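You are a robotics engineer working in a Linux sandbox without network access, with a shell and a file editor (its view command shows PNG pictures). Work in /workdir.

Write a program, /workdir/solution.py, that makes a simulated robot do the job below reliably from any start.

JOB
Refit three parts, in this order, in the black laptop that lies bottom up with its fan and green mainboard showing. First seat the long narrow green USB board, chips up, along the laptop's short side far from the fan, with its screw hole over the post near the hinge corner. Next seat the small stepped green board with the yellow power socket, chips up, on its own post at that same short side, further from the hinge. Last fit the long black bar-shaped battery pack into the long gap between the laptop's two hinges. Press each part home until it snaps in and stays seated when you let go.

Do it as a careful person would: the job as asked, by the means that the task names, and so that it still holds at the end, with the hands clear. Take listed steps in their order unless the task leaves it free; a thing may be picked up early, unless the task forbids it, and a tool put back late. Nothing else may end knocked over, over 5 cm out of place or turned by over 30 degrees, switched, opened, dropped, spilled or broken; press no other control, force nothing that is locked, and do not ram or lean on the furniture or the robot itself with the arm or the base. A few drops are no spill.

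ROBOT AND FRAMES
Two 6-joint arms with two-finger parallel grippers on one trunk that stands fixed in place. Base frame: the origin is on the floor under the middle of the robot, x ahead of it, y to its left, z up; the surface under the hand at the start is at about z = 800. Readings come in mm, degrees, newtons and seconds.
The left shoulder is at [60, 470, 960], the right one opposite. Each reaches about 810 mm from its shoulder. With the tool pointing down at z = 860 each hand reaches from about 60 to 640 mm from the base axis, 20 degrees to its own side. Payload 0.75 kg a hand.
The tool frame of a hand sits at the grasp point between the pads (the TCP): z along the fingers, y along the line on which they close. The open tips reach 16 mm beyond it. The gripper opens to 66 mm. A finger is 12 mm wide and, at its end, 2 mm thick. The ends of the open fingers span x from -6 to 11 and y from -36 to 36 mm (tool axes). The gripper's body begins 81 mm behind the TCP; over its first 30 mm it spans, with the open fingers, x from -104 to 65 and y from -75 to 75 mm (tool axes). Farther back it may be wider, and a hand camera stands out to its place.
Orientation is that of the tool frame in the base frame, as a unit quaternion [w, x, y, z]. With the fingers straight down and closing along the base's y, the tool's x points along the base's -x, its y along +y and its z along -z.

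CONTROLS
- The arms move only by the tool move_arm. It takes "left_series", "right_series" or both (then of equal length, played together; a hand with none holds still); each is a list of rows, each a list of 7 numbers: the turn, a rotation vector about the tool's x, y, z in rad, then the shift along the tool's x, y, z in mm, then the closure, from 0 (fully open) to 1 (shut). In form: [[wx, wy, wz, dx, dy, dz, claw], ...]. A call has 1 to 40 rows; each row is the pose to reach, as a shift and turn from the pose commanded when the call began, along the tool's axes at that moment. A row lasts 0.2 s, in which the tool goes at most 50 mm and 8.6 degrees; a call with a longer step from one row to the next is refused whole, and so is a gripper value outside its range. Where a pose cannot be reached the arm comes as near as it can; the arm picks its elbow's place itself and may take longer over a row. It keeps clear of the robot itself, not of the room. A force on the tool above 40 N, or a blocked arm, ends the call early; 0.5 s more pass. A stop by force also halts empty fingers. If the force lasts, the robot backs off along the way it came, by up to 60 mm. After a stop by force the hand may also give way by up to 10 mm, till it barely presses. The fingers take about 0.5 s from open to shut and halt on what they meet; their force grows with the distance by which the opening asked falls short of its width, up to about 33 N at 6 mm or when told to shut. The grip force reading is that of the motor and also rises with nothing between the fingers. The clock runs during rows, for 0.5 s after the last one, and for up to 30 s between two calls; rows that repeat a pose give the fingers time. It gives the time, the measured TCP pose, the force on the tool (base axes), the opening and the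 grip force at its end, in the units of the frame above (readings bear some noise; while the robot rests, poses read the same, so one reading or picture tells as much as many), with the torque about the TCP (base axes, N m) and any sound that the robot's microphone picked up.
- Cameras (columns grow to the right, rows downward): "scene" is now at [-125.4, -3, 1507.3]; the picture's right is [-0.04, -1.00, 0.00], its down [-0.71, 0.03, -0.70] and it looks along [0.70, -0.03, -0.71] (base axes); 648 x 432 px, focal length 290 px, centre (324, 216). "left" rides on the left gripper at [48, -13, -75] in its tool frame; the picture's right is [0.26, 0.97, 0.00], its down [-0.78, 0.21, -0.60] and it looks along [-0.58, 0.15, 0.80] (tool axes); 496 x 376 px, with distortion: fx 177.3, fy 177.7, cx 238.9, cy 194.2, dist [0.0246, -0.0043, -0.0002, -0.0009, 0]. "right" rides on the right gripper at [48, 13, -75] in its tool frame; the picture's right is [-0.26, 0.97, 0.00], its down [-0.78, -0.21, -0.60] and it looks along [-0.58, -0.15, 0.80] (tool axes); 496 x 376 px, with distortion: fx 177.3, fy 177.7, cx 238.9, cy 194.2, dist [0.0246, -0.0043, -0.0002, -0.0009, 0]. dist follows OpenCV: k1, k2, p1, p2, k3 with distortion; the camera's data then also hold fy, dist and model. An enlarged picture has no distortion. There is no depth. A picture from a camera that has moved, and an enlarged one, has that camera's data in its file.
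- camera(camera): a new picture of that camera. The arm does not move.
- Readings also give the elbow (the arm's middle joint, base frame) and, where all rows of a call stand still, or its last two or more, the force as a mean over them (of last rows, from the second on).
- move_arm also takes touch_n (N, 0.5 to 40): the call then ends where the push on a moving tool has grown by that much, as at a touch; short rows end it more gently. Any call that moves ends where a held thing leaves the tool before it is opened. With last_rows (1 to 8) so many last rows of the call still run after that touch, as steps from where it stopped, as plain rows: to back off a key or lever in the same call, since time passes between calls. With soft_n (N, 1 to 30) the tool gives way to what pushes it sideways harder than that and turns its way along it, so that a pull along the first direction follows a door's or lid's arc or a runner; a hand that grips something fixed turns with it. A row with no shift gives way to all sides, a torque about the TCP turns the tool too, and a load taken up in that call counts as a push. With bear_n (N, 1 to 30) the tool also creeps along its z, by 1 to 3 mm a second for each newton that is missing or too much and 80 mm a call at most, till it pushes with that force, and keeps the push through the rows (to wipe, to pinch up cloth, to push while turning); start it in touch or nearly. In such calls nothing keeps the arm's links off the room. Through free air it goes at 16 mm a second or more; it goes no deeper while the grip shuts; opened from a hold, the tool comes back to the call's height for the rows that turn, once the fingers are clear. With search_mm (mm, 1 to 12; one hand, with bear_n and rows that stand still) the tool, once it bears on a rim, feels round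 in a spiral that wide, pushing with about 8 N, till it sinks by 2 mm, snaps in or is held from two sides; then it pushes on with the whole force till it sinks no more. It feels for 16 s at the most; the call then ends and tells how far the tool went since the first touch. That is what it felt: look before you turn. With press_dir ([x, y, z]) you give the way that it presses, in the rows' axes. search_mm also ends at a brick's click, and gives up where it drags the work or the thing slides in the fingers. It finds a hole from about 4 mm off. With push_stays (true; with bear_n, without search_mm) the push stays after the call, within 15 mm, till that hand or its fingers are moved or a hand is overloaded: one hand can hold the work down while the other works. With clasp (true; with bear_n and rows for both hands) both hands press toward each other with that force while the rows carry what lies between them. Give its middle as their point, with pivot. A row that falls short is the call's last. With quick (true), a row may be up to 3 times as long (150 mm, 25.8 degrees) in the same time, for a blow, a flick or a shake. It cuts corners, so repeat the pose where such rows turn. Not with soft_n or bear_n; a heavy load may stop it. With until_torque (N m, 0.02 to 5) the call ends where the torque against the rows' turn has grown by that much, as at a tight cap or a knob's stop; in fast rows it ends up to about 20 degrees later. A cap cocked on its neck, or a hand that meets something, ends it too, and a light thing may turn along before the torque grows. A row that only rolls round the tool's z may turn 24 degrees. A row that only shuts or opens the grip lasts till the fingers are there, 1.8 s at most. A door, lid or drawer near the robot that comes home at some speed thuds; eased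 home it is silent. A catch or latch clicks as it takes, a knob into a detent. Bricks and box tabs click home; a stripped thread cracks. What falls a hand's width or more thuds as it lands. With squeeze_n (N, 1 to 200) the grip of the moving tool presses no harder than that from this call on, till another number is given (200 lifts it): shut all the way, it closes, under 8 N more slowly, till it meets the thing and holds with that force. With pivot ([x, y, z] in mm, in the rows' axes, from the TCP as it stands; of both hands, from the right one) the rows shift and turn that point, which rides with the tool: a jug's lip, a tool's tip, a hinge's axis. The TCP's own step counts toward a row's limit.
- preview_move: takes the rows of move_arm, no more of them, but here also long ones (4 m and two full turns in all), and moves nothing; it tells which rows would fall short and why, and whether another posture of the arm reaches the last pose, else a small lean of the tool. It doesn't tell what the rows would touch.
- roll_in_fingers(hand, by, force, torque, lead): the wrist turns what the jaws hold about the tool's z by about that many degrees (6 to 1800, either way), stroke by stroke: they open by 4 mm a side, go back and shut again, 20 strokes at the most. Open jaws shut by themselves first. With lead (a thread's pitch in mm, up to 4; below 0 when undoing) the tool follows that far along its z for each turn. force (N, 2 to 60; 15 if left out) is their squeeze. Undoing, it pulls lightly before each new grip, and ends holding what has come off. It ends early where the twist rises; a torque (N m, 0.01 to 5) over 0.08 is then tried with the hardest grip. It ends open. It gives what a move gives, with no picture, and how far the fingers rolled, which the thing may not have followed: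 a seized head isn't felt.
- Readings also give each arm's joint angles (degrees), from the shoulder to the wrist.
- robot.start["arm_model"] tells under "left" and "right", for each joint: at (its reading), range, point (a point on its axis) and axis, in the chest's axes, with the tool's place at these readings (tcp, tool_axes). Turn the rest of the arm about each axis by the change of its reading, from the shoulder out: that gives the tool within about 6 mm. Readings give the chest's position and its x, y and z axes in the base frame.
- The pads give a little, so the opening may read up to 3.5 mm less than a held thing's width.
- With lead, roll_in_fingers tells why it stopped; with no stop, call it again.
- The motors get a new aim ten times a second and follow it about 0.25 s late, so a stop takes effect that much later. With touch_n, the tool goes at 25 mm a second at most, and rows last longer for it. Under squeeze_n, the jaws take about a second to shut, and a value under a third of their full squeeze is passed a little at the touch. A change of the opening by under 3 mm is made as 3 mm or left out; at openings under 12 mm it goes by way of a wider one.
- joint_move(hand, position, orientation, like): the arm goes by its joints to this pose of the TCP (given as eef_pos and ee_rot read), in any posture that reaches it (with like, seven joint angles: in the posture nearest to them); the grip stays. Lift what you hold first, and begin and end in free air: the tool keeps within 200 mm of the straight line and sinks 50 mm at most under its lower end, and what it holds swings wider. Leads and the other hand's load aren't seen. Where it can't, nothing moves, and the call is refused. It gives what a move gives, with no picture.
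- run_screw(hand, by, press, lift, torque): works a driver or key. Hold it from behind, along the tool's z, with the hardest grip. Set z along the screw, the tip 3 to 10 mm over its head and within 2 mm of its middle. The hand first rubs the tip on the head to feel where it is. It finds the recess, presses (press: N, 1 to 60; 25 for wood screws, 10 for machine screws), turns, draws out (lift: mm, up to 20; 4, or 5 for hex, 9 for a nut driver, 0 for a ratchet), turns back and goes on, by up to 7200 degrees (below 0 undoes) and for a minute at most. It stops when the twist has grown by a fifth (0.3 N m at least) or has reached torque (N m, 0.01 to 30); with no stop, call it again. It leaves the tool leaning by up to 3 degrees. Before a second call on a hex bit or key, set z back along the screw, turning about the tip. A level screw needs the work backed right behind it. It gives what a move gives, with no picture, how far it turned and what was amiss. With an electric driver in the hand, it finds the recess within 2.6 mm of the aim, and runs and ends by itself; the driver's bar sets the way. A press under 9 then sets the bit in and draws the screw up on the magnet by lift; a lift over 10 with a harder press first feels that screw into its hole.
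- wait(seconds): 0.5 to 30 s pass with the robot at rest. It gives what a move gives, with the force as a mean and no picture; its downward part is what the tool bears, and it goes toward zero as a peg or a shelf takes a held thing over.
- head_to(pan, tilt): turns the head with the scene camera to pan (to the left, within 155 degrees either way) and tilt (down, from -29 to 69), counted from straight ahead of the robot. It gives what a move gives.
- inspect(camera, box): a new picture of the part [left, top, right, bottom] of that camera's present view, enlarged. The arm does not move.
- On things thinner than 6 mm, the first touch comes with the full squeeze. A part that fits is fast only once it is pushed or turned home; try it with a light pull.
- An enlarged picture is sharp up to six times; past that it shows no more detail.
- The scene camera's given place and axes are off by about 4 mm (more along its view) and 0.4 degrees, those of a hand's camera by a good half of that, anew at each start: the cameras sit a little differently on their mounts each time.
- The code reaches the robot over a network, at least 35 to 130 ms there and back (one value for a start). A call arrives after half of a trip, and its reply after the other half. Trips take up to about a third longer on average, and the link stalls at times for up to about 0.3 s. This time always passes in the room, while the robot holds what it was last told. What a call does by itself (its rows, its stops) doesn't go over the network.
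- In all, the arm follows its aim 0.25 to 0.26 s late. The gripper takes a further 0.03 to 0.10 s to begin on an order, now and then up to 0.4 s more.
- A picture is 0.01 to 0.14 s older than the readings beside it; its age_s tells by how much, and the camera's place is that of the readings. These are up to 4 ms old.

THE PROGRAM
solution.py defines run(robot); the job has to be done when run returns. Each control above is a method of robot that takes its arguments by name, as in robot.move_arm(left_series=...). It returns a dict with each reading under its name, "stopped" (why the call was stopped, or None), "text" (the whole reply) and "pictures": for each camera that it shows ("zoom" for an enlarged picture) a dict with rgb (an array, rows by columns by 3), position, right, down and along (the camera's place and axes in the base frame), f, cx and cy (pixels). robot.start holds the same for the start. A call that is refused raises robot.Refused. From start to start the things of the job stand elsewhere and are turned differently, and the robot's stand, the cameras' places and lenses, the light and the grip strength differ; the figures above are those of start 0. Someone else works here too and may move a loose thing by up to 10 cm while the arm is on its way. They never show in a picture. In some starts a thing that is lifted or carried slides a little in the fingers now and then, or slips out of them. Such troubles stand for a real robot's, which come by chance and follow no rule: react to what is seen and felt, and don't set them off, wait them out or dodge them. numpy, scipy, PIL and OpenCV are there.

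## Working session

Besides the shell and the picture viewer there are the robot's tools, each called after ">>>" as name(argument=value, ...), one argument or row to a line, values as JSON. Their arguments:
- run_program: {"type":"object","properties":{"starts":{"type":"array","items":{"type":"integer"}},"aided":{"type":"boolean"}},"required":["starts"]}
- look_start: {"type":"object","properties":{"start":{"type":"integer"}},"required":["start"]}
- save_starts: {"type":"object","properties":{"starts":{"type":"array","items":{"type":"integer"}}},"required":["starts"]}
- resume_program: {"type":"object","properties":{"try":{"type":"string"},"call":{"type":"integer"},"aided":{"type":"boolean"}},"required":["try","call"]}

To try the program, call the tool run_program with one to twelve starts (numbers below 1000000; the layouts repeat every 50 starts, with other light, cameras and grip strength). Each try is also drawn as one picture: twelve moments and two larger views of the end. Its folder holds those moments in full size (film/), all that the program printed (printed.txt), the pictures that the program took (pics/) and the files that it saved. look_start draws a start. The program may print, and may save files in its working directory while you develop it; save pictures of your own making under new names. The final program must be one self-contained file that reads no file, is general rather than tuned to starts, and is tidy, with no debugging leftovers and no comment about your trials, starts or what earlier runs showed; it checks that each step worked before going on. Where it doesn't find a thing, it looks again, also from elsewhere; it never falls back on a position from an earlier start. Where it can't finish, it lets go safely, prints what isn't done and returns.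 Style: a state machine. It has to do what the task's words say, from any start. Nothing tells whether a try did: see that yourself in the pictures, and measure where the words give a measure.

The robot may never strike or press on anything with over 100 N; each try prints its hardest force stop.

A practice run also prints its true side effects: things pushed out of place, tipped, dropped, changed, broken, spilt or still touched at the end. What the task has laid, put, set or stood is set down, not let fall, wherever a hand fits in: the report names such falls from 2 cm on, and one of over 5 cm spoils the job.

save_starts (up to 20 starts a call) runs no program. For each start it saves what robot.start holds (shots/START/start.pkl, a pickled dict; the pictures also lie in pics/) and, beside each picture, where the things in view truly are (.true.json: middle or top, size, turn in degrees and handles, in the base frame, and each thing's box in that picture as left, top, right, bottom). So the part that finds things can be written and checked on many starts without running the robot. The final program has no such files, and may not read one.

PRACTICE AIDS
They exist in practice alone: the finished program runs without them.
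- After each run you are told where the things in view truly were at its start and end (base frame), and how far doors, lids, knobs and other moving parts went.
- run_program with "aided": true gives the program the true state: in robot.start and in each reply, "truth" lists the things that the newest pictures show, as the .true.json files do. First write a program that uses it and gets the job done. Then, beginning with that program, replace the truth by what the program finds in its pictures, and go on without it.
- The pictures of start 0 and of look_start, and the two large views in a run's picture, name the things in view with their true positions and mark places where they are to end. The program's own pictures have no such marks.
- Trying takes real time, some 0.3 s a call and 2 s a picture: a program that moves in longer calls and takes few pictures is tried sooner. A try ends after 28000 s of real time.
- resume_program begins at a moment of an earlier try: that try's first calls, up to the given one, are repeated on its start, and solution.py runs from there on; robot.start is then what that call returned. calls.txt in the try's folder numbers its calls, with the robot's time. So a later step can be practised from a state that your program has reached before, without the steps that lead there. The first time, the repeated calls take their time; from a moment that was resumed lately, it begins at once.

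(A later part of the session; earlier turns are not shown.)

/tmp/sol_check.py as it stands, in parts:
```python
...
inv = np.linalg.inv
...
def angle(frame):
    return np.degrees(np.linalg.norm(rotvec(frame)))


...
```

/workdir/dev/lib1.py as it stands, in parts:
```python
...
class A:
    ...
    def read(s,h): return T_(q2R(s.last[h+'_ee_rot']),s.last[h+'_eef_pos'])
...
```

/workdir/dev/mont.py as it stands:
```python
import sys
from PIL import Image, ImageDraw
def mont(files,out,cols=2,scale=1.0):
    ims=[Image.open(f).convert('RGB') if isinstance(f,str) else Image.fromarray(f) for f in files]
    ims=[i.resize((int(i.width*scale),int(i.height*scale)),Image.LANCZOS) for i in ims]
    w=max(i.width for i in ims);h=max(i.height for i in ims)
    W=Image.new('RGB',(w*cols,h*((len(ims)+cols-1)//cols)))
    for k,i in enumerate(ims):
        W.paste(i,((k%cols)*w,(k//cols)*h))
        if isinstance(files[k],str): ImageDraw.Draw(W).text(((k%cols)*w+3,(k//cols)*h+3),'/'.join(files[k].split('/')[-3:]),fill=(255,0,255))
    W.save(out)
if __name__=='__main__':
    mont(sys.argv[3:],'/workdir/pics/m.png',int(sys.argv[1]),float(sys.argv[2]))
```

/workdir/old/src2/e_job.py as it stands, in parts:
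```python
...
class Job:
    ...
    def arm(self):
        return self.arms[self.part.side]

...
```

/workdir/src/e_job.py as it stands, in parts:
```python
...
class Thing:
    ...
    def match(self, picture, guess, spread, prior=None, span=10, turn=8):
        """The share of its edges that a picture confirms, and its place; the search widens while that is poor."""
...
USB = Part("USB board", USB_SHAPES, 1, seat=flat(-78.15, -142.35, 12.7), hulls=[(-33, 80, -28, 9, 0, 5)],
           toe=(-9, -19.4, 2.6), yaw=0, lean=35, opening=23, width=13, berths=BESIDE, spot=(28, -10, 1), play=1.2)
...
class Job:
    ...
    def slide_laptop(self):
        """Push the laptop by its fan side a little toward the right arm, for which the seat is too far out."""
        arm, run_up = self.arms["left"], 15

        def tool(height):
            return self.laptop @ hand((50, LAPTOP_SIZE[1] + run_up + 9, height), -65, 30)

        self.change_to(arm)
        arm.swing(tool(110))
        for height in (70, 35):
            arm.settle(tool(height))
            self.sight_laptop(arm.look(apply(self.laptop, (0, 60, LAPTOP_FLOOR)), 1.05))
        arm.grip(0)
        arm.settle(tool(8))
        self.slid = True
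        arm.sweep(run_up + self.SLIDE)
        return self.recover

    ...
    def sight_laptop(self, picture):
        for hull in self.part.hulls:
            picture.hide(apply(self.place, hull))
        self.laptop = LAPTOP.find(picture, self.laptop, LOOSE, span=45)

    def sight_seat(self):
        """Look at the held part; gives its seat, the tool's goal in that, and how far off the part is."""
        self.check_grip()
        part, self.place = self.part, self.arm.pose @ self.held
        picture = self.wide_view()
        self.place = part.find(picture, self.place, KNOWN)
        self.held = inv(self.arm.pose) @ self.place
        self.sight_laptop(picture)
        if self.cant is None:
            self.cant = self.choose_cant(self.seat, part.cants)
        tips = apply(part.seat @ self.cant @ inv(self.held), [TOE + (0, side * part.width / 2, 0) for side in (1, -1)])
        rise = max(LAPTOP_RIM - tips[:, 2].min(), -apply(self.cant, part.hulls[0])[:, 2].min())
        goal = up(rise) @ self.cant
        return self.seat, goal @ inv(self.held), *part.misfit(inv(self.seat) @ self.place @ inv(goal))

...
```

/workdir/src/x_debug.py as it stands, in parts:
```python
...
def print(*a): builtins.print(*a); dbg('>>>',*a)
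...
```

>>> run_program(
  starts=[47,97,48],
)

```text
start 47: the program ran to its end; ended at 377 s after 285 calls; force stops 0; side effects: none; picture: runs/085_start47/film.png
truly, at the start (base frame, mm): opened laptop middle [596.0, 161.0, 814.0], turned -85.0 degrees; usb board middle [510.0, -99.0, 803.0], turned -90.0 degrees; laptop battery pack middle [383.0, 200.0, 809.0], turned -90.0 degrees; power jack board middle [628.0, -92.0, 803.0], turned -90.0 degrees; black aerial lead middle [604.0, 62.0, 811.0]; grey aerial lead middle [610.0, 60.0, 811.0]; cooling fan middle [554.0, 269.0, 814.0], turned to -0.0 degrees (shut 0.0, open 360.0); wireless card middle [712.0, -248.0, 801.0], turned -78.0 degrees; laptop lid middle [605.0, 162.0, 803.0], turned to -0.0 degrees (shut 0.0, open 135.0); clock battery middle [634.0, 328.0, 819.0], turned -85.0 degrees
truly, at the end (base frame, mm): opened laptop middle [594.0, 133.0, 814.0], turned -87.0 degrees; cooling fan middle [555.0, 243.0, 814.0], turned to 0.1 degrees (shut 0.0, open 360.0); clock battery middle [637.0, 296.0, 819.0], turned -98.0 degrees; laptop battery pack middle [494.0, 127.0, 816.0], turned -86.0 degrees; wireless card middle [712.0, -248.0, 801.0], turned -78.0 degrees; laptop lid middle [602.0, 134.0, 803.0], turned to -0.0 degrees (shut 0.0, open 135.0); usb board middle [548.0, -21.0, 815.0], turned -84.0 degrees; power jack board middle [626.0, -19.0, 814.0], turned -84.0 degrees; black aerial lead middle [599.0, 36.0, 811.0]
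truly, parts that move: cooling fan turns from 0 (shut) to 360 (open) degrees: -0 at the start, -0 to 0.1 on the way, 0.1 at the end; laptop lid turns from 0 (shut) to 135 (open) degrees: -0 at the start, -0 to -0 on the way, -0 at the end; right top drawer slides from 0 (shut) to 340 (open) mm: 0 at the start, 0 to 0 on the way, 0 at the end; old laptop lid turns from 0 (shut) to 130 (open) degrees: -0 at the start, -0 to -0 on the way, -0 at the end; left top drawer slides from 0 (shut) to 360 (open) mm: 0 at the start, 0 to 0 on the way, 0 at the end
carry: the left arm was stopped: stopped in row 7 (left hand): the held thing left the tool; the commanded pose is now the measured one
All three parts are seated.

start 97: the program ran to its end; ended at 301 s after 229 calls; force stops 0; side effects: none; picture: runs/085_start97/film.png
truly, at the start (base frame, mm): opened laptop middle [596.0, 161.0, 814.0], turned -85.0 degrees; laptop battery pack middle [383.0, 200.0, 809.0], turned -90.0 degrees; usb board middle [510.0, -99.0, 803.0], turned -90.0 degrees; cooling fan middle [554.0, 269.0, 814.0], turned to -0.0 degrees (shut 0.0, open 360.0); power jack board middle [628.0, -92.0, 803.0], turned -90.0 degrees; laptop lid middle [605.0, 162.0, 803.0], turned to -0.0 degrees (shut 0.0, open 135.0); clock battery middle [634.0, 328.0, 819.0], turned -85.0 degrees
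truly, at the end (base frame, mm): opened laptop middle [597.0, 135.0, 814.0], turned -87.0 degrees; cooling fan middle [558.0, 245.0, 814.0], turned to 0.0 degrees (shut 0.0, open 360.0); clock battery middle [640.0, 300.0, 819.0], turned -95.0 degrees; laptop battery pack middle [497.0, 130.0, 816.0], turned -87.0 degrees; wireless card middle [712.0, -248.0, 801.0], turned -78.0 degrees; laptop lid middle [605.0, 136.0, 803.0], turned to -0.0 degrees (shut 0.0, open 135.0); usb board middle [550.0, -19.0, 815.0], turned -87.0 degrees; power jack board middle [628.0, -17.0, 814.0], turned -86.0 degrees
truly, parts that move: cooling fan turns from 0 (shut) to 360 (open) degrees: -0 at the start, -0 to -0 on the way, 0 at the end; laptop lid turns from 0 (shut) to 135 (open) degrees: -0 at the start, -0 to -0 on the way, -0 at the end; right top drawer slides from 0 (shut) to 340 (open) mm: 0 at the start, 0 to 0 on the way, 0 at the end; old laptop lid turns from 0 (shut) to 130 (open) degrees: -0 at the start, -0 to -0 on the way, -0 at the end; left top drawer slides from 0 (shut) to 360 (open) mm: 0 at the start, 0 to 0 on the way, 0 at the end
All three parts are seated.

start 48: the program ran to its end; ended at 270 s after 217 calls; force stops 0; side effects: none; picture: runs/085_start48/film.png
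truly, at the start (base frame, mm): opened laptop middle [519.0, 143.0, 814.0], turned -98.0 degrees; laptop battery pack middle [333.0, 150.0, 809.0], turned -90.0 degrees; black aerial lead middle [505.0, 45.0, 811.0]; grey aerial lead middle [510.0, 42.0, 811.0]; laptop lid middle [527.0, 142.0, 803.0], turned to -0.0 degrees (shut 0.0, open 135.0); cooling fan middle [502.0, 258.0, 814.0], turned to -0.0 degrees (shut 0.0, open 360.0); usb board middle [460.0, -149.0, 803.0], turned -90.0 degrees; clock battery middle [594.0, 298.0, 819.0], turned -98.0 degrees; power jack board middle [579.0, -142.0, 803.0], turned -90.0 degrees
truly, at the end (base frame, mm): opened laptop middle [518.0, 144.0, 814.0], turned -98.0 degrees; cooling fan middle [502.0, 259.0, 814.0], turned to 0.0 degrees (shut 0.0, open 360.0); clock battery middle [594.0, 298.0, 819.0], turned -98.0 degrees; laptop battery pack middle [419.0, 158.0, 816.0], turned -98.0 degrees; wireless card middle [662.0, -298.0, 801.0], turned -78.0 degrees; laptop lid middle [527.0, 142.0, 803.0], turned to -0.0 degrees (shut 0.0, open 135.0); power jack board middle [519.0, -12.0, 814.0], turned -100.0 degrees; usb board middle [442.0, 2.0, 815.0], turned -99.0 degrees; nylon spudger middle [607.0, 670.0, 802.0], turned -89.0 degrees; black aerial lead middle [504.0, 46.0, 811.0]; grey aerial lead middle [509.0, 42.0, 811.0]; red tester screwdriver middle [801.0, -388.0, 811.0], turned -123.0 degrees; dust brush middle [635.0, 675.0, 808.0], turned -86.0 degrees
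truly, parts that move: laptop lid turns from 0 (shut) to 135 (open) degrees: -0 at the start, -0 to -0 on the way, -0 at the end; cooling fan turns from 0 (shut) to 360 (open) degrees: -0 at the start, -0 to -0 on the way, 0 at the end; right top drawer slides from 0 (shut) to 340 (open) mm: 0 at the start, 0 to 0 on the way, 0 at the end
All three parts are seated.
```

```bash
cd /workdir && awk '/== slide/{p=1} /== survey/{p=0} p' runs/085_start47/log.txt | sed 's/  */ /g' | awk 'NR<6 || NR%3==0' | cut -c1-120; n=$(grep -m1 '^[0-9]* laptop' runs/085_start47/log.txt | cut -d' ' -f1); python3 dev/mont.py 2 1.3 runs/085_start47/v$(printf %03d $n).jpg runs/085_start47/v$(printf %03d $((n+1))).jpg; grep -h "^cant\|^plan\|^tip" runs/085_start47/log.txt runs/085_start97/log.txt | cut -c1-60
```

```text
== slide_laptop 89.7 power socket board
 search laptop 34 0.37>0.78 7 off [ 2.37 0.24 9.35 -1.81 -0.07 -0.03] 0.3s
34 laptop 0.78*7 [ 48.3 191.8 68.2]
35 laptop 0.85 [ 49.1 193.1 35.8]
 sweep [633.7 359.2 811.4] [-1.58 0.57 -2.78]
 sweep [632.5 354.8 811.6] [-1.23 0.8 -3.61]
 sweep [631.3 346.7 812. ] [-3.02 2.95 -2.01]
 sweep [631.4 346.3 812.3] [-5.95 6.68 -2.8 ]
 sweep [629.6 334.5 812.8] [ 0.96 7.49 -1.7 ]
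 sweep [627.7 324.4 813.2] [ 2.21 7.9 -1.37]
 sweep [635.8 359.4 815.9] [ 7.16 -0.33 -1.57]
plan right lean 35 False [90, 51]
cant [0. 0.] bend 53 now [ 51.  37.  90. -47.  38. -93.]
cant [0. 0.] bend 52 now [  53.   54.   52.  -33.   54. -116
tip 27 lean 40 bend 59
plan right lean 41 False [56, 0]
cant [ 8. -3.] bend 45 now [  43.   56.   56.  -42.   43. -1
cant [ 8. -3.] bend 45 now [  46.   59.   45.  -36.   42. -1
tip 26 lean 45 bend 53
plan left lean 25 False [92, 81]
cant [0. 0.] bend 77 now [ 29.  21. 114.  39.  41.  91.]
plan left lean 25 False [94, 81]
cant [0. 0.] bend 78 now [ 28.  22. 113.  39.  41.  89.]
cant [0. 0.] bend 81 now [ 30.  38.  77.  28.  56. 109.]
plan right lean 35 False [90, 50]
cant [0. 0.] bend 51 now [ 52.  38.  90. -47.  38. -94.]
cant [0. 0.] bend 52 now [  53.   54.   51.  -31.   54. -119
tip 30 lean 40 bend 59
plan right lean 41 False [55, 0]
cant [12. -3.] bend 46 now [  43.   55.   56.  -40.   43. -1
cant [12. -3.] bend 48 now [  44.   58.   46.  -33.   38. -1
tip 28 lean 45 bend 53
plan left lean 25 False [92, 79]
cant [0. 0.] bend 76 now [ 29.  21. 114.  39.  40.  90.]
cant [0. 0.] bend 80 now [ 30.  38.  76.  28.  57. 109.]
```

View /workdir/pics/m.png

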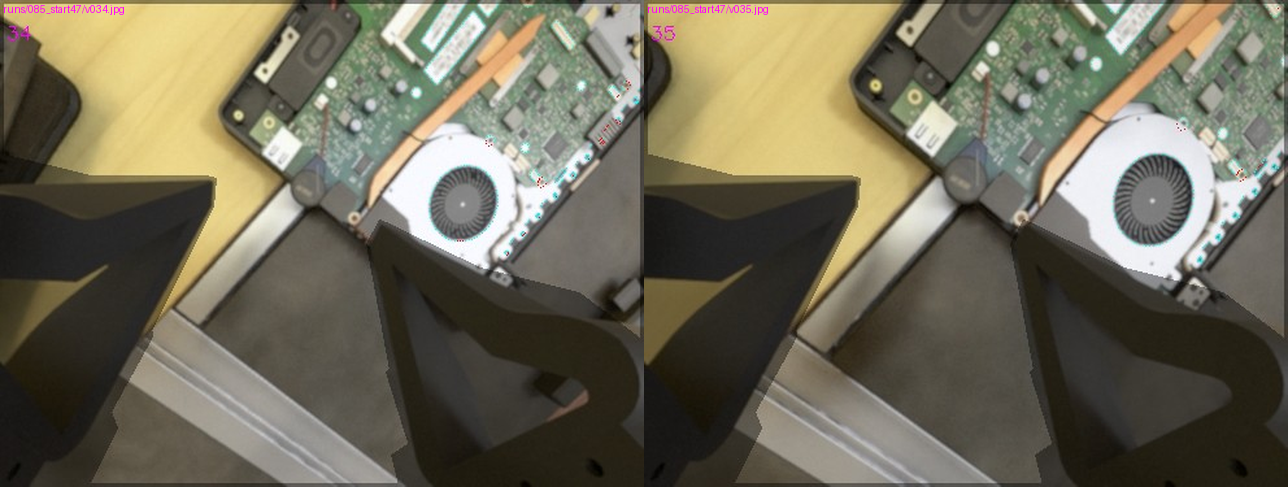

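```bash
cd /workdir && sed -i 's/hand((50, LAPTOP_SIZE\[1\] + run_up + 9, height), -65, 30)/hand((18, LAPTOP_SIZE[1] + run_up + 9, height), -65, 30)/' src/e_job.py && python3 - <<'E'
p='src/e_job.py'; s=open(p).read()
a='''"""Push the laptop by its fan side a little toward the right arm, for which the seat is too far out."""'''
b='''"""Push the laptop's fan side, clear of the clock battery, to bring the seat a little nearer the right arm."""'''
assert a in s; open(p,'w').write(s.replace(a,b))
E
awk 'length>120{print FILENAME": "FNR}' src/[a-e]_*.py; ./mk src/x_debug.py
cat > dev/res.py <<'E'
import sys,re,glob,numpy as np
# per run: counts of sightings in grasp / land, and last misfit of each part
for f in sorted(glob.glob('runs/%s_start*/log.txt'%sys.argv[1])):
    out={}; state=part=None
    for l in open(f):
        m=re.match(r'== (\w+) [\d.]+ (.*)',l)
        if m: state,part=m.group(1),m.group(2)[:3]
        if re.match(r'\d+ [gs] ',l):
            d=out.setdefault(part,{'grasp':0,'land':0,'inspect':0,'press':0}); d[state]=d.get(state,0)+1
            if state=='inspect': d['yaw']=re.findall(r'\[([^\]]*)\]',l)[1].split()[2]
    print(f.split('/')[1][9:].rjust(4),' | '.join('%s g%d l%d i%d %s'%(k,d['grasp'],d['land'],d['inspect'],d.get('yaw')) for k,d in out.items()))
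E
python3 dev/res.py 081
```

```text
 229 USB g6 l5 i2 -0.1 | pow g10 l6 i2 -1.2 | bat g7 l6 i1 0.
 252 USB g7 l3 i2 0.5 | pow g6 l5 i2 -1.7 | bat g8 l8 i1 0.4
 253 USB g7 l4 i2 0.7 | pow g13 l5 i2 -0.6 | bat g7 l5 i1 0.4
 263 USB g7 l4 i2 -0.2 | pow g19 l9 i2 0.2 | bat g13 l5 i2 0.2
 268 USB g7 l4 i2 -0.1 | pow g14 l4 i2 -0.8 | bat g15 l8 i1 -0.3
 301 USB g7 l4 i2 0.4 | pow g10 l8 i2 1.9 | bat g8 l7 i1 0.2
 304 USB g8 l6 i2 0.2 | pow g6 l8 i2 -0.4 | bat g8 l9 i1 0.2
 312 USB g14 l8 i2 -0. | pow g6 l7 i2 2.8 | bat g7 l8 i1 -0.
 326 USB g15 l4 i2 -0.1 | pow g19 l5 i2 2.2 | bat g6 l6 i1 0.1
  39 USB g7 l7 i2 -0.1 | pow g7 l5 i2 -0.1 | bat g7 l6 i1 0.4
```

>>> run_program(
  starts=[147,94,161,314,330,342,346,343,323,300],
)

```text
start 147: the program ran to its end; ended at 334 s after 260 calls; force stops 0; side effects: none; picture: runs/086_start147/film.png
truly, at the start (base frame, mm): opened laptop middle [596.0, 161.0, 814.0], turned -85.0 degrees; usb board middle [510.0, -99.0, 803.0], turned -90.0 degrees; laptop battery pack middle [383.0, 200.0, 809.0], turned -90.0 degrees; power jack board middle [628.0, -92.0, 803.0], turned -90.0 degrees; cooling fan middle [554.0, 269.0, 814.0], turned to -0.0 degrees (shut 0.0, open 360.0); laptop lid middle [605.0, 162.0, 803.0], turned to -0.0 degrees (shut 0.0, open 135.0); wireless card middle [712.0, -248.0, 801.0], turned -78.0 degrees
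truly, at the end (base frame, mm): opened laptop middle [598.0, 131.0, 814.0], turned -85.0 degrees; cooling fan middle [556.0, 239.0, 814.0], turned to 0.0 degrees (shut 0.0, open 360.0); clock battery middle [637.0, 298.0, 819.0], turned -85.0 degrees; laptop battery pack middle [498.0, 123.0, 816.0], turned -85.0 degrees; wireless card middle [712.0, -248.0, 801.0], turned -78.0 degrees; laptop lid middle [607.0, 131.0, 803.0], turned to -0.0 degrees (shut 0.0, open 135.0); usb board middle [556.0, -24.0, 815.0], turned -85.0 degrees; power jack board middle [634.0, -21.0, 814.0], turned -85.0 degrees
truly, parts that move: cooling fan turns from 0 (shut) to 360 (open) degrees: -0 at the start, -0 to -0 on the way, 0 at the end; laptop lid turns from 0 (shut) to 135 (open) degrees: -0 at the start, -0 to -0 on the way, -0 at the end; right top drawer slides from 0 (shut) to 340 (open) mm: 0 at the start, 0 to 0 on the way, 0 at the end; old laptop lid turns from 0 (shut) to 130 (open) degrees: -0 at the start, -0 to -0 on the way, -0 at the end; left top drawer slides from 0 (shut) to 360 (open) mm: 0 at the start, 0 to 0 on the way, 0 at the end
All three parts are seated.

start 94: the program ran to its end; ended at 252 s after 195 calls; force stops 0; side effects: none; picture: runs/086_start94/film.png
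truly, at the start (base frame, mm): opened laptop middle [581.0, 147.0, 814.0], turned -86.0 degrees; laptop battery pack middle [383.0, 150.0, 809.0], turned -90.0 degrees; cooling fan middle [540.0, 256.0, 814.0], turned to -0.0 degrees (shut 0.0, open 360.0); laptop lid middle [590.0, 148.0, 803.0], turned to -0.0 degrees (shut 0.0, open 135.0); usb board middle [510.0, -149.0, 803.0], turned -90.0 degrees; clock battery middle [621.0, 314.0, 819.0], turned -86.0 degrees; power jack board middle [628.0, -142.0, 803.0], turned -90.0 degrees
truly, at the end (base frame, mm): opened laptop middle [581.0, 147.0, 814.0], turned -86.0 degrees; cooling fan middle [540.0, 256.0, 814.0], turned to 0.0 degrees (shut 0.0, open 360.0); clock battery middle [621.0, 314.0, 819.0], turned -86.0 degrees; laptop battery pack middle [481.0, 139.0, 816.0], turned -86.0 degrees; wireless card middle [712.0, -298.0, 801.0], turned -78.0 degrees; laptop lid middle [589.0, 148.0, 803.0], turned to -0.0 degrees (shut 0.0, open 135.0); usb board middle [537.0, -8.0, 815.0], turned -85.0 degrees; power jack board middle [616.0, -5.0, 814.0], turned -87.0 degrees; nylon spudger middle [657.0, 669.0, 802.0], turned -89.0 degrees
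truly, parts that move: cooling fan turns from 0 (shut) to 360 (open) degrees: -0 at the start, -0 to -0 on the way, 0 at the end; laptop lid turns from 0 (shut) to 135 (open) degrees: -0 at the start, -0 to -0 on the way, -0 at the end; right top drawer slides from 0 (shut) to 340 (open) mm: 0 at the start, 0 to 0 on the way, 0 at the end
All three parts are seated.

start 161: the program ran to its end; ended at 208 s after 171 calls; force stops 0; side effects: none; picture: runs/086_start161/film.png
truly, at the start (base frame, mm): opened laptop middle [606.0, 41.0, 814.0], turned -70.0 degrees; laptop battery pack middle [383.0, 100.0, 809.0], turned -90.0 degrees; cooling fan middle [537.0, 135.0, 814.0], turned to -0.0 degrees (shut 0.0, open 360.0); usb board middle [510.0, -199.0, 803.0], turned -90.0 degrees; clock battery middle [599.0, 213.0, 819.0], turned -70.0 degrees; laptop lid middle [614.0, 44.0, 803.0], turned to -0.0 degrees (shut 0.0, open 135.0); power jack board middle [628.0, -192.0, 803.0], turned -90.0 degrees; black aerial lead middle [639.0, -52.0, 811.0]; grey aerial lead middle [646.0, -53.0, 811.0]
truly, at the end (base frame, mm): opened laptop middle [605.0, 41.0, 814.0], turned -70.0 degrees; clock battery middle [599.0, 213.0, 819.0], turned -70.0 degrees; usb board middle [605.0, -120.0, 815.0], turned -70.0 degrees; cooling fan middle [537.0, 135.0, 814.0], turned to 0.0 degrees (shut 0.0, open 360.0); wireless card middle [712.0, -348.0, 801.0], turned -78.0 degrees; power jack board middle [680.0, -95.0, 814.0], turned -70.0 degrees; laptop battery pack middle [511.0, 7.0, 816.0], turned -70.0 degrees; nylon spudger middle [657.0, 619.0, 802.0], turned -89.0 degrees; black aerial lead middle [639.0, -52.0, 811.0]; grey aerial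 lead middle [645.0, -52.0, 811.0]; dust brush middle [685.0, 625.0, 808.0], turned -86.0 degrees
truly, parts that move: cooling fan turns from 0 (shut) to 360 (open) degrees: -0 at the start, -0 to -0 on the way, 0 at the end; laptop lid turns from 0 (shut) to 135 (open) degrees: -0 at the start, -0 to -0 on the way, -0 at the end; right top drawer slides from 0 (shut) to 340 (open) mm: 0 at the start, 0 to 0 on the way, 0 at the end
All three parts are seated.

start 314: the program ran to its end; ended at 424 s after 314 calls; force stops 0; side effects: none; picture: runs/086_start314/film.png
truly, at the start (base frame, mm): opened laptop middle [591.0, 79.0, 814.0], turned -70.0 degrees; laptop battery pack middle [383.0, 150.0, 809.0], turned -90.0 degrees; usb board middle [510.0, -149.0, 803.0], turned -90.0 degrees; cooling fan middle [522.0, 173.0, 814.0], turned to -0.0 degrees (shut 0.0, open 360.0); clock battery middle [584.0, 251.0, 819.0], turned -70.0 degrees; laptop lid middle [599.0, 82.0, 803.0], turned to -0.0 degrees (shut 0.0, open 135.0); power jack board middle [629.0, -142.0, 803.0], turned -90.0 degrees; black aerial lead middle [624.0, -14.0, 811.0]; grey aerial lead middle [630.0, -15.0, 811.0]
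truly, at the end (base frame, mm): opened laptop middle [590.0, 80.0, 814.0], turned -70.0 degrees; clock battery middle [584.0, 252.0, 819.0], turned -70.0 degrees; cooling fan middle [521.0, 174.0, 814.0], turned to 0.1 degrees (shut 0.0, open 360.0); usb board middle [589.0, -81.0, 815.0], turned -69.0 degrees; wireless card middle [712.0, -298.0, 801.0], turned -78.0 degrees; power jack board middle [664.0, -57.0, 814.0], turned -70.0 degrees; laptop battery pack middle [495.0, 46.0, 816.0], turned -70.0 degrees; laptop lid middle [598.0, 83.0, 803.0], turned to -0.0 degrees (shut 0.0, open 135.0); nylon spudger middle [657.0, 670.0, 802.0], turned -89.0 degrees
truly, parts that move: cooling fan turns from 0 (shut) to 360 (open) degrees: -0 at the start, -0 to 0.1 on the way, 0.1 at the end; laptop lid turns from 0 (shut) to 135 (open) degrees: -0 at the start, -0 to -0 on the way, -0 at the end; right top drawer slides from 0 (shut) to 340 (open) mm: 0 at the start, 0 to 0 on the way, 0 at the end
carry: the right arm was stopped: stopped in row 7 (right hand): the held thing left the tool; the commanded pose is now the measured one
carry: the right arm was stopped: stopped in row 7 (right hand): the held thing left the tool; the commanded pose is now the measured one
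carry: the left arm was stopped: stopped in row 10 (left hand): the held thing left the tool; the commanded pose is now the measured one
the battery pack lies loose
All three parts are seated.

start 330: the program ran to its end; ended at 224 s after 183 calls; force stops 0; side effects: none; picture: runs/086_start330/film.png
truly, at the start (base frame, mm): opened laptop middle [528.0, 172.0, 814.0], turned -82.0 degrees; laptop battery pack middle [333.0, 200.0, 809.0], turned -90.0 degrees; usb board middle [460.0, -99.0, 803.0], turned -90.0 degrees; cooling fan middle [480.0, 278.0, 814.0], turned to -0.0 degrees (shut 0.0, open 360.0); laptop lid middle [536.0, 173.0, 803.0], turned to -0.0 degrees (shut 0.0, open 135.0); black aerial lead middle [541.0, 74.0, 811.0]; grey aerial lead middle [547.0, 72.0, 811.0]; power jack board middle [578.0, -92.0, 803.0], turned -90.0 degrees; clock battery middle [558.0, 341.0, 819.0], turned -82.0 degrees; wireless card middle [662.0, -248.0, 801.0], turned -78.0 degrees
truly, at the end (base frame, mm): opened laptop middle [528.0, 172.0, 814.0], turned -82.0 degrees; cooling fan middle [480.0, 278.0, 814.0], turned to -0.0 degrees (shut 0.0, open 360.0); clock battery middle [558.0, 341.0, 819.0], turned -82.0 degrees; laptop battery pack middle [429.0, 159.0, 816.0], turned -82.0 degrees; laptop lid middle [536.0, 173.0, 803.0], turned to -0.0 degrees (shut 0.0, open 135.0); wireless card middle [662.0, -248.0, 801.0], turned -78.0 degrees; black aerial lead middle [541.0, 74.0, 811.0]; grey aerial lead middle [547.0, 72.0, 811.0]; usb board middle [494.0, 15.0, 815.0], turned -82.0 degrees; red tester screwdriver middle [800.0, -338.0, 811.0], turned -123.0 degrees; power jack board middle [572.0, 23.0, 814.0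], turned -82.0 degrees
truly, parts that move: cooling fan turns from 0 (shut) to 360 (open) degrees: -0 at the start, -0 to -0 on the way, -0 at the end; laptop lid turns from 0 (shut) to 135 (open) degrees: -0 at the start, -0 to -0 on the way, -0 at the end; right top drawer slides from 0 (shut) to 340 (open) mm: 0 at the start, 0 to 0 on the way, 0 at the end
All three parts are seated.

start 342: the program ran to its end; ended at 231 s after 192 calls; force stops 0; side effects: none; picture: runs/086_start342/film.png
truly, at the start (base frame, mm): opened laptop middle [460.0, 162.0, 814.0], turned -81.0 degrees; usb board middle [410.0, -149.0, 803.0], turned -90.0 degrees; laptop battery pack middle [283.0, 150.0, 809.0], turned -90.0 degrees; power jack board middle [529.0, -142.0, 803.0], turned -90.0 degrees; black aerial lead middle [474.0, 64.0, 811.0]; grey aerial lead middle [480.0, 63.0, 811.0]; laptop lid middle [468.0, 163.0, 803.0], turned to -0.0 degrees (shut 0.0, open 135.0); cooling fan middle [411.0, 267.0, 814.0], turned to -0.0 degrees (shut 0.0, open 360.0); wireless card middle [612.0, -298.0, 801.0], turned -78.0 degrees; clock battery middle [487.0, 332.0, 819.0], turned -81.0 degrees
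truly, at the end (base frame, mm): opened laptop middle [460.0, 162.0, 814.0], turned -82.0 degrees; clock battery middle [487.0, 332.0, 819.0], turned -82.0 degrees; cooling fan middle [411.0, 267.0, 814.0], turned to 0.0 degrees (shut 0.0, open 360.0); wireless card middle [612.0, -298.0, 801.0], turned -78.0 degrees; laptop lid middle [468.0, 163.0, 803.0], turned to -0.0 degrees (shut 0.0, open 135.0); laptop battery pack middle [361.0, 147.0, 816.0], turned -81.0 degrees; red tester screwdriver middle [751.0, -388.0, 811.0], turned -123.0 degrees; black aerial lead middle [474.0, 64.0, 811.0]; grey aerial lead middle [480.0, 63.0, 811.0]; usb board middle [428.0, 4.0, 815.0], turned -81.0 degrees; power jack board middle [506.0, 13.0, 814.0], turned -81.0 degrees; nylon spudger middle [557.0, 670.0, 802.0], turned -89.0 degrees; dust brush middle [585.0, 675.0, 808.0], turned -86.0 degrees; bottom cover middle [794.0, 481.0, 843.0], turned -165.0 degrees; old laptop middle [781.0, 529.0, 823.0], turned -85.0 degrees
truly, parts that move: laptop lid turns from 0 (shut) to 135 (open) degrees: -0 at the start, -0 to -0 on the way, -0 at the end; cooling fan turns from 0 (shut) to 360 (open) degrees: -0 at the start, -0 to -0 on the way, 0 at the end; right top drawer slides from 0 (shut) to 340 (open) mm: 0 at the start, 0 to 0 on the way, 0 at the end; middle top drawer slides from 0 (shut) to 340 (open) mm: 0 at the start, 0 to 0 on the way, 0 at the end
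All three parts are seated.

start 346: the program ran to its end; ended at 225 s after 177 calls; force stops 0; side effects: none; picture: runs/086_start346/film.png
truly, at the start (base frame, mm): opened laptop middle [544.0, 70.0, 814.0], turned -86.0 degrees; usb board middle [460.0, -199.0, 803.0], turned -90.0 degrees; power jack board middle [579.0, -192.0, 803.0], turned -90.0 degrees; nylon spudger middle [607.0, 620.0, 802.0], turned -89.0 degrees; dust brush middle [635.0, 625.0, 808.0], turned -86.0 degrees; laptop battery pack middle [333.0, 100.0, 809.0], turned -90.0 degrees; left top drawer middle [469.0, 602.0, 635.0], slid to 0.0 (shut 0.0, open 360.0); microfibre cloth middle [648.0, 823.0, 803.0], its own corners [[571.0, 898.0, 803.0], [574.0, 750.0, 803.0], [722.0, 750.0, 803.0], [719.0, 898.0, 803.0]], 100% lying open; laptop lid middle [552.0, 71.0, 803.0], turned to -0.0 degrees (shut 0.0, open 135.0); wireless card middle [662.0, -348.0, 801.0], turned -78.0 degrees; cooling fan middle [503.0, 179.0, 814.0], turned to -0.0 degrees (shut 0.0, open 360.0)
truly, at the end (base frame, mm): opened laptop middle [544.0, 70.0, 814.0], turned -86.0 degrees; clock battery middle [584.0, 237.0, 819.0], turned -86.0 degrees; cooling fan middle [503.0, 179.0, 814.0], turned to -0.0 degrees (shut 0.0, open 360.0); usb board middle [500.0, -85.0, 815.0], turned -86.0 degrees; wireless card middle [662.0, -348.0, 801.0], turned -78.0 degrees; power jack board middle [578.0, -82.0, 814.0], turned -85.0 degrees; laptop battery pack middle [444.0, 63.0, 816.0], turned -86.0 degrees; nylon spudger middle [607.0, 620.0, 802.0], turned -89.0 degrees; laptop lid middle [552.0, 71.0, 803.0], turned to -0.0 degrees (shut 0.0, open 135.0); dust brush middle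 [635.0, 625.0, 808.0], turned -86.0 degrees; red tester screwdriver middle [801.0, -438.0, 811.0], turned -123.0 degrees
truly, parts that move: left top drawer slides from 0 (shut) to 360 (open) mm: 0 at the start, 0 to 0 on the way, 0 at the end; laptop lid turns from 0 (shut) to 135 (open) degrees: -0 at the start, -0 to -0 on the way, -0 at the end; cooling fan turns from 0 (shut) to 360 (open) degrees: -0 at the start, -0 to -0 on the way, -0 at the end; right top drawer slides from 0 (shut) to 340 (open) mm: 0 at the start, 0 to 0 on the way, 0 at the end
All three parts are seated.

start 343: the program ran to its end; ended at 225 s after 172 calls; force stops 0; side effects: none; picture: runs/086_start343/film.png
truly, at the start (base frame, mm): opened laptop middle [534.0, 99.0, 814.0], turned -90.0 degrees; laptop battery pack middle [333.0, 100.0, 809.0], turned -90.0 degrees; usb board middle [460.0, -199.0, 803.0], turned -90.0 degrees; cooling fan middle [501.0, 210.0, 814.0], turned to -0.0 degrees (shut 0.0, open 360.0); laptop lid middle [543.0, 99.0, 803.0], turned to -0.0 degrees (shut 0.0, open 135.0); black aerial lead middle [534.0, 0.0, 811.0]; power jack board middle [578.0, -192.0, 803.0], turned -90.0 degrees; clock battery middle [586.0, 263.0, 819.0], turned -90.0 degrees; wireless card middle [662.0, -348.0, 801.0], turned -78.0 degrees
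truly, at the end (base frame, mm): opened laptop middle [534.0, 99.0, 814.0], turned -90.0 degrees; cooling fan middle [501.0, 210.0, 814.0], turned to -0.0 degrees (shut 0.0, open 360.0); clock battery middle [586.0, 263.0, 819.0], turned -90.0 degrees; wireless card middle [662.0, -348.0, 801.0], turned -78.0 degrees; usb board middle [479.0, -52.0, 815.0], turned -89.0 degrees; laptop battery pack middle [434.0, 99.0, 816.0], turned -90.0 degrees; power jack board middle [558.0, -55.0, 814.0], turned -86.0 degrees; nylon spudger middle [607.0, 619.0, 802.0], turned -89.0 degrees; laptop lid middle [542.0, 99.0, 803.0], turned to -0.0 degrees (shut 0.0, open 135.0); dust brush middle [635.0, 625.0, 808.0], turned -86.0 degrees; black aerial lead middle [534.0, 0.0, 811.0]; red tester screwdriver middle [800.0, -438.0, 811.0], turned -123.0 degrees
truly, parts that move: cooling fan turns from 0 (shut) to 360 (open) degrees: -0 at the start, -0 to -0 on the way, -0 at the end; laptop lid turns from 0 (shut) to 135 (open) degrees: -0 at the start, -0 to -0 on the way, -0 at the end; right top drawer slides from 0 (shut) to 340 (open) mm: 0 at the start, 0 to 0 on the way, 0 at the end
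All three parts are seated.

start 323: the program ran to its end; ended at 320 s after 241 calls; force stops 1, the hardest at 40 N; side effects: none; picture: runs/086_start323/film.png
truly, at the start (base frame, mm): opened laptop middle [502.0, 159.0, 814.0], turned -72.0 degrees; usb board middle [410.0, -99.0, 803.0], turned -90.0 degrees; laptop battery pack middle [283.0, 200.0, 809.0], turned -90.0 degrees; cooling fan middle [436.0, 254.0, 814.0], turned to -0.0 degrees (shut 0.0, open 360.0); power jack board middle [528.0, -92.0, 803.0], turned -90.0 degrees; laptop lid middle [510.0, 162.0, 803.0], turned to -0.0 degrees (shut 0.0, open 135.0); clock battery middle [500.0, 331.0, 819.0], turned -72.0 degrees
truly, at the end (base frame, mm): opened laptop middle [502.0, 159.0, 814.0], turned -72.0 degrees; clock battery middle [500.0, 331.0, 819.0], turned -72.0 degrees; cooling fan middle [436.0, 255.0, 814.0], turned to 0.0 degrees (shut 0.0, open 360.0); wireless card middle [612.0, -248.0, 801.0], turned -78.0 degrees; laptop lid middle [510.0, 162.0, 803.0], turned to -0.0 degrees (shut 0.0, open 135.0); laptop battery pack middle [406.0, 128.0, 816.0], turned -71.0 degrees; red tester screwdriver middle [750.0, -338.0, 811.0], turned -123.0 degrees; usb board middle [497.0, -2.0, 815.0], turned -72.0 degrees; power jack board middle [572.0, 20.0, 814.0], turned -71.0 degrees; nylon spudger middle [557.0, 719.0, 802.0], turned -89.0 degrees
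truly, parts that move: cooling fan turns from 0 (shut) to 360 (open) degrees: -0 at the start, -0 to -0 on the way, 0 at the end; laptop lid turns from 0 (shut) to 135 (open) degrees: -0 at the start, -0 to -0 on the way, -0 at the end; right top drawer slides from 0 (shut) to 340 (open) mm: 0 at the start, 0 to 0 on the way, 0 at the end
carry: the right arm was stopped: stopped in row 7 (right hand): the held thing left the tool; the commanded pose is now the measured one
inspect: the right arm was stopped: stopped in row 2 (right hand): the force on the tool passed its limit at 40 N (the readings are from after the stop); the commanded pose is now the measured one
All three parts are seated.

start 300: the program ran to its end; ended at 230 s after 179 calls; force stops 0; side effects: none; picture: runs/086_start300/film.png
truly, at the start (base frame, mm): opened laptop middle [495.0, 77.0, 814.0], turned -91.0 degrees; laptop battery pack middle [333.0, 100.0, 809.0], turned -90.0 degrees; cooling fan middle [464.0, 189.0, 814.0], turned to -0.0 degrees (shut 0.0, open 360.0); usb board middle [460.0, -199.0, 803.0], turned -90.0 degrees; laptop lid middle [504.0, 77.0, 803.0], turned to -0.0 degrees (shut 0.0, open 135.0); power jack board middle [578.0, -192.0, 803.0], turned -90.0 degrees; clock battery middle [550.0, 240.0, 819.0], turned -91.0 degrees; wireless card middle [662.0, -348.0, 801.0], turned -78.0 degrees
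truly, at the end (base frame, mm): opened laptop middle [495.0, 77.0, 814.0], turned -91.0 degrees; clock battery middle [550.0, 240.0, 819.0], turned -91.0 degrees; cooling fan middle [464.0, 189.0, 814.0], turned to 0.0 degrees (shut 0.0, open 360.0); wireless card middle [662.0, -348.0, 801.0], turned -78.0 degrees; usb board middle [437.0, -73.0, 815.0], turned -90.0 degrees; power jack board middle [515.0, -77.0, 814.0], turned -91.0 degrees; nylon spudger middle [607.0, 619.0, 802.0], turned -89.0 degrees; laptop battery pack middle [394.0, 79.0, 816.0], turned -91.0 degrees; laptop lid middle [503.0, 77.0, 803.0], turned to -0.0 degrees (shut 0.0, open 135.0); dust brush middle [635.0, 625.0, 808.0], turned -86.0 degrees; red tester screwdriver middle [800.0, -438.0, 811.0], turned -123.0 degrees
truly, parts that move: cooling fan turns from 0 (shut) to 360 (open) degrees: -0 at the start, -0 to -0 on the way, 0 at the end; laptop lid turns from 0 (shut) to 135 (open) degrees: -0 at the start, -0 to -0 on the way, -0 at the end; right top drawer slides from 0 (shut) to 340 (open) mm: 0 at the start, 0 to 0 on the way, 0 at the end
All three parts are seated.
```

```bash
cd /workdir && cp -r src old/src12; python3 dev/res.py 086; grep -B22 -A22 '>>> inspect' runs/086_start323/log.txt | grep -v '      search' | sed 's/  */ /g' | cut -c1-130
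```

```text
 147 USB g7 l5 i2 -0.1 | pow g10 l8 i2 0.4 | bat g6 l13 i1 0.3
 161 USB g6 l5 i2 0.3 | pow g7 l5 i2 -0.1 | bat g7 l5 i1 0.2
 300 USB g7 l4 i2 0.7 | pow g6 l3 i2 -0.2 | bat g6 l5 i1 0.5
 314 USB g18 l3 i2 1.1 | pow g6 l5 i2 0.3 | bat g17 l6 i2 0.1
 323 USB g7 l4 i2 -0.1 | pow g13 l5 i2 0.5 | bat g7 l5 i1 0.5
 330 USB g6 l4 i2 0.1 | pow g7 l4 i2 -0.2 | bat g6 l7 i1 0.4
 342 USB g7 l6 i2 0.4 | pow g7 l6 i2 0.6 | bat g6 l8 i1 0.1
 343 USB g8 l4 i2 0.3 | pow g6 l4 i2 3.9 | bat g6 l7 i1 0.2
 346 USB g7 l3 i2 0.3 | pow g6 l6 i2 0.9 | bat g7 l6 i1 0.4
  94 USB g7 l6 i2 0.9 | pow g7 l4 i2 -1.9 | bat g7 l7 i1 0.1
47 g 0.84 [15.1 -4.4 54.6] [-0.8 -0.6 1.1] F [-0.85 -1.42 -0.25] 29.0
48 g 0.81 [ 0.5 0.3 17. ] [-0.4 0. -0.5] F [-0.55 -1.81 -1.81] 29.0
49 g 0.81 [-0.1 0. 7.7] [-0.1 0.6 -0.6] F [ 0.22 0.89 -1.4 ] 29.0
50 g 0.81 [-0.6 0.5 4. ] [0.2 0.2 0.2] F [-4.98 -4.23 3.93] 29.0
51 g 0.82 [ 0.7 -0.2 1.3] [-0.2 0.7 -0.3] F [-5.91 -5.94 5.7 ] 29.0
52 g 0.82 [-0.6 0.2 0.3] [-0.3 0.3 0.2] F [-5.03 -6.47 -0.65] 29.0
53 g 0.80 [-0.6 -0.1 0.7] [-0.5 0.1 0.5] F [-4.76 -5.86 -0.1 ] 20.0
== carry 168.8 power socket board
cant [0. 0.] bend 43 now [ 49. 40. 88. -54. 28. -100.]
== land 173.2 power socket board
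cant [0. 0.] bend 56 now [ 50. 59. 42. -28. 46. -134.]
54 s 0.76*10 0.86*4 [11.9 -2.2 14.6] [-0.6 4.2 -2.4] toe [-32.7 -13.8 4.8] F [-17.56 -21.86 1.78] 20.0
55 s 0.82*4 0.79 [ 1.5 -0.3 11.6] [ -0.2 -15.1 -0.7] toe [-33. -13.8 3.3] F [-2.27 -4.53 -1.71] 20.0
56 s 0.80 0.79*4 [-3.6 0.4 6.6] [0. 1.1 0.3] toe [-33. -13.7 2.9] F [-21.72 -23.48 0.96] 20.0
57 s 0.77*10 0.81 [0.4 0.5 9.5] [ 0.1 -0.4 -0.4] toe [-33. -13.8 3.5] F [-8.36 -9.23 -1.06] 20.0
58 s 0.80 0.77*10 [-0. -0.1 2.9] [-0.8 -0.3 -0. ] toe [-33. -13.8 3.4] F [5.24 7.47 2.48] 20.0
== release 182.1 power socket board
== inspect 186.4 power socket board
 !! 187.4 move_arm ['stopped in row 2 (right hand): the force on the tool passed its limit at 40 N (the readings are from after th
>>> inspect: the right arm was stopped: stopped in row 2 (right hand): the force on the tool passed its limit at 40 N (the reading
== recover 187.4 power socket board
== survey 198.2 power socket board
spot laptop 60 ('', array([514.71, 163.36, 800. , 0. , 0. , 18.19])) 0.87
spot power socket board 62 ('', array([598.27, 38.56, 812. , 0. , 0. , 19.06])) 0.88
spot battery pack 64 ('', array([285.23, 205.21, 800. , 0. , 0. , -0.02])) 0.90
== plan 199.6 power socket board
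plan right lean 41 False [44, 42]
== approach 199.6 power socket board
== inspect 215.7 power socket board
67 s 0.85 0.81*4 [ 0.1 -0.1 1.5] [-0.1 -1.7 0.3] toe [-22.6 -24.3 50.4] F [-7.05 -7.52 2.35] 41.2
== press 218.1 power socket board
tip 9 lean 42 bend 56
69 s 0.81 0.84 [ 0.1 -0.1 1.2] [-0.3 -2.6 0.2] toe [-20.1 -9.9 18.7] F [ 8.36 10.36 -2.69] 41.2
 !! 243.6 move_arm ['heard: snap'] snap None
 push 4 F [1.81 2.1 6.69] [567.2 20.8 820.9]
 push 1 F [-1.76 -1.48 5.35] [567.3 20.7 821.1]
== inspect 247.0 power socket board
71 s 0.78*10 0.83 [ 0. -0. -0.1] [-0.5 -0.3 0.5] toe [-19.8 -13.4 30.3] F [ 8.18 9.25 -6.92] 40.0
== next_part 249.0 power socket board
== plan 251.0 battery pack
```

```bash
cd /workdir && grep -B3 '^54 s' runs/086_start323/log.txt | grep search | sed 's/  */ /g'; cat > dev/flips.py <<'E'
import glob,re,numpy as np
n=0;tot=0
for f in sorted(glob.glob('runs/0[6-9]*_start*/log.txt')):
    state=None
    for l in open(f):
        m=re.match(r'== (\w+)',l)
        if m: state=m.group(1)
        m=re.match(r'\s+search (power socket board|USB board|battery pack) (\d+) ([\d.]+)>([\d.]+) \d+ off \[([^\]]*)\]',l)
        if m and state in('land','grasp','inspect','press'):
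            o=np.array(m.group(5).split(),float); tot+=1
            t=np.hypot(o[3],o[4]); a,b=float(m.group(3)),float(m.group(4))
            if t>7 and a>0.55 and b>a: n+=1; print(f[5:-8],state,m.group(1)[:3],m.group(2),a,b,o[3:].round())
print(n,tot)
E
python3 dev/flips.py | tail -40
```

```text
 search laptop 54 0.17>0.86 4 off [-18.42 2.64 6.52 1.1 -0.9 2.04] 0.2s
067_start39 land pow 115 0.59 0.75 [-2.  8. -0.]
080_start217 inspect bat 83 0.61 0.71 [ -0. -11.   0.]
083_start43 inspect bat 73 0.59 0.71 [-0. -7.  0.]
086_start314 land pow 68 0.59 0.82 [-0.  7.  0.]
086_start342 land pow 44 0.64 0.8 [ 0. -9. -1.]
5 252
```

```bash
cd /workdir && grep -A5 '^54 s' runs/086_start323/log.txt | grep search | sed 's/  */ /g'; python3 dev/mont.py 3 0.85 runs/086_start323/v05{4,5,6}.jpg
```

```text
 search power socket board 55 0.51>0.82 4 off [ 0.24 -0.47 9.69 -0.14 -14.29 -0.89] 0.1s
 search laptop 56 0.39>0.79 4 off [ 3.31 0.36 1.88 0.42 -0.67 0.08] 0.1s
```

View /workdir/pics/m.png

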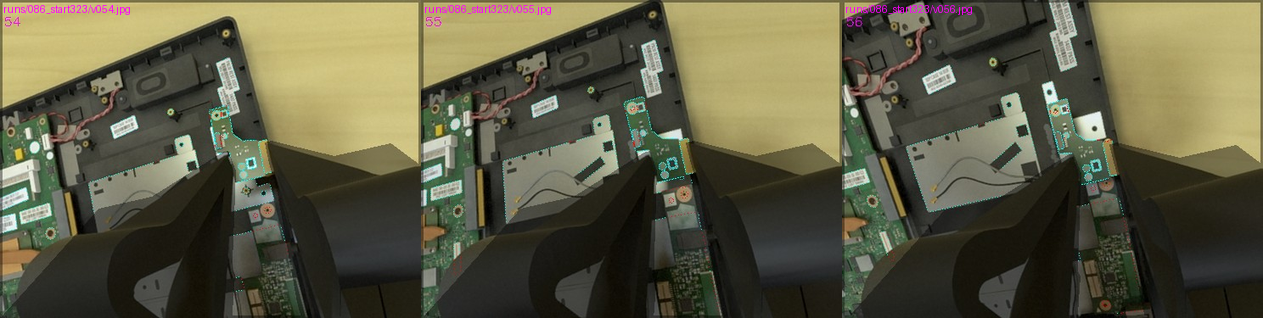

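```bash
cd /workdir && python3 - <<'E'
p='src/e_job.py'; s=open(p).read()
a='''        self.held = inv(self.arm.pose) @ self.place
        self.sight_laptop(picture)
        if self.cant is None:
'''
b='''        before, self.held = self.held, inv(self.arm.pose) @ self.place
        self.sight_laptop(picture)
        if self.cant is None or angle(inv(before) @ self.held) > 6:
'''
assert a in s; open(p,'w').write(s.replace(a,b))
E
./mk src/x_debug.py
```

```text
(no output)
```

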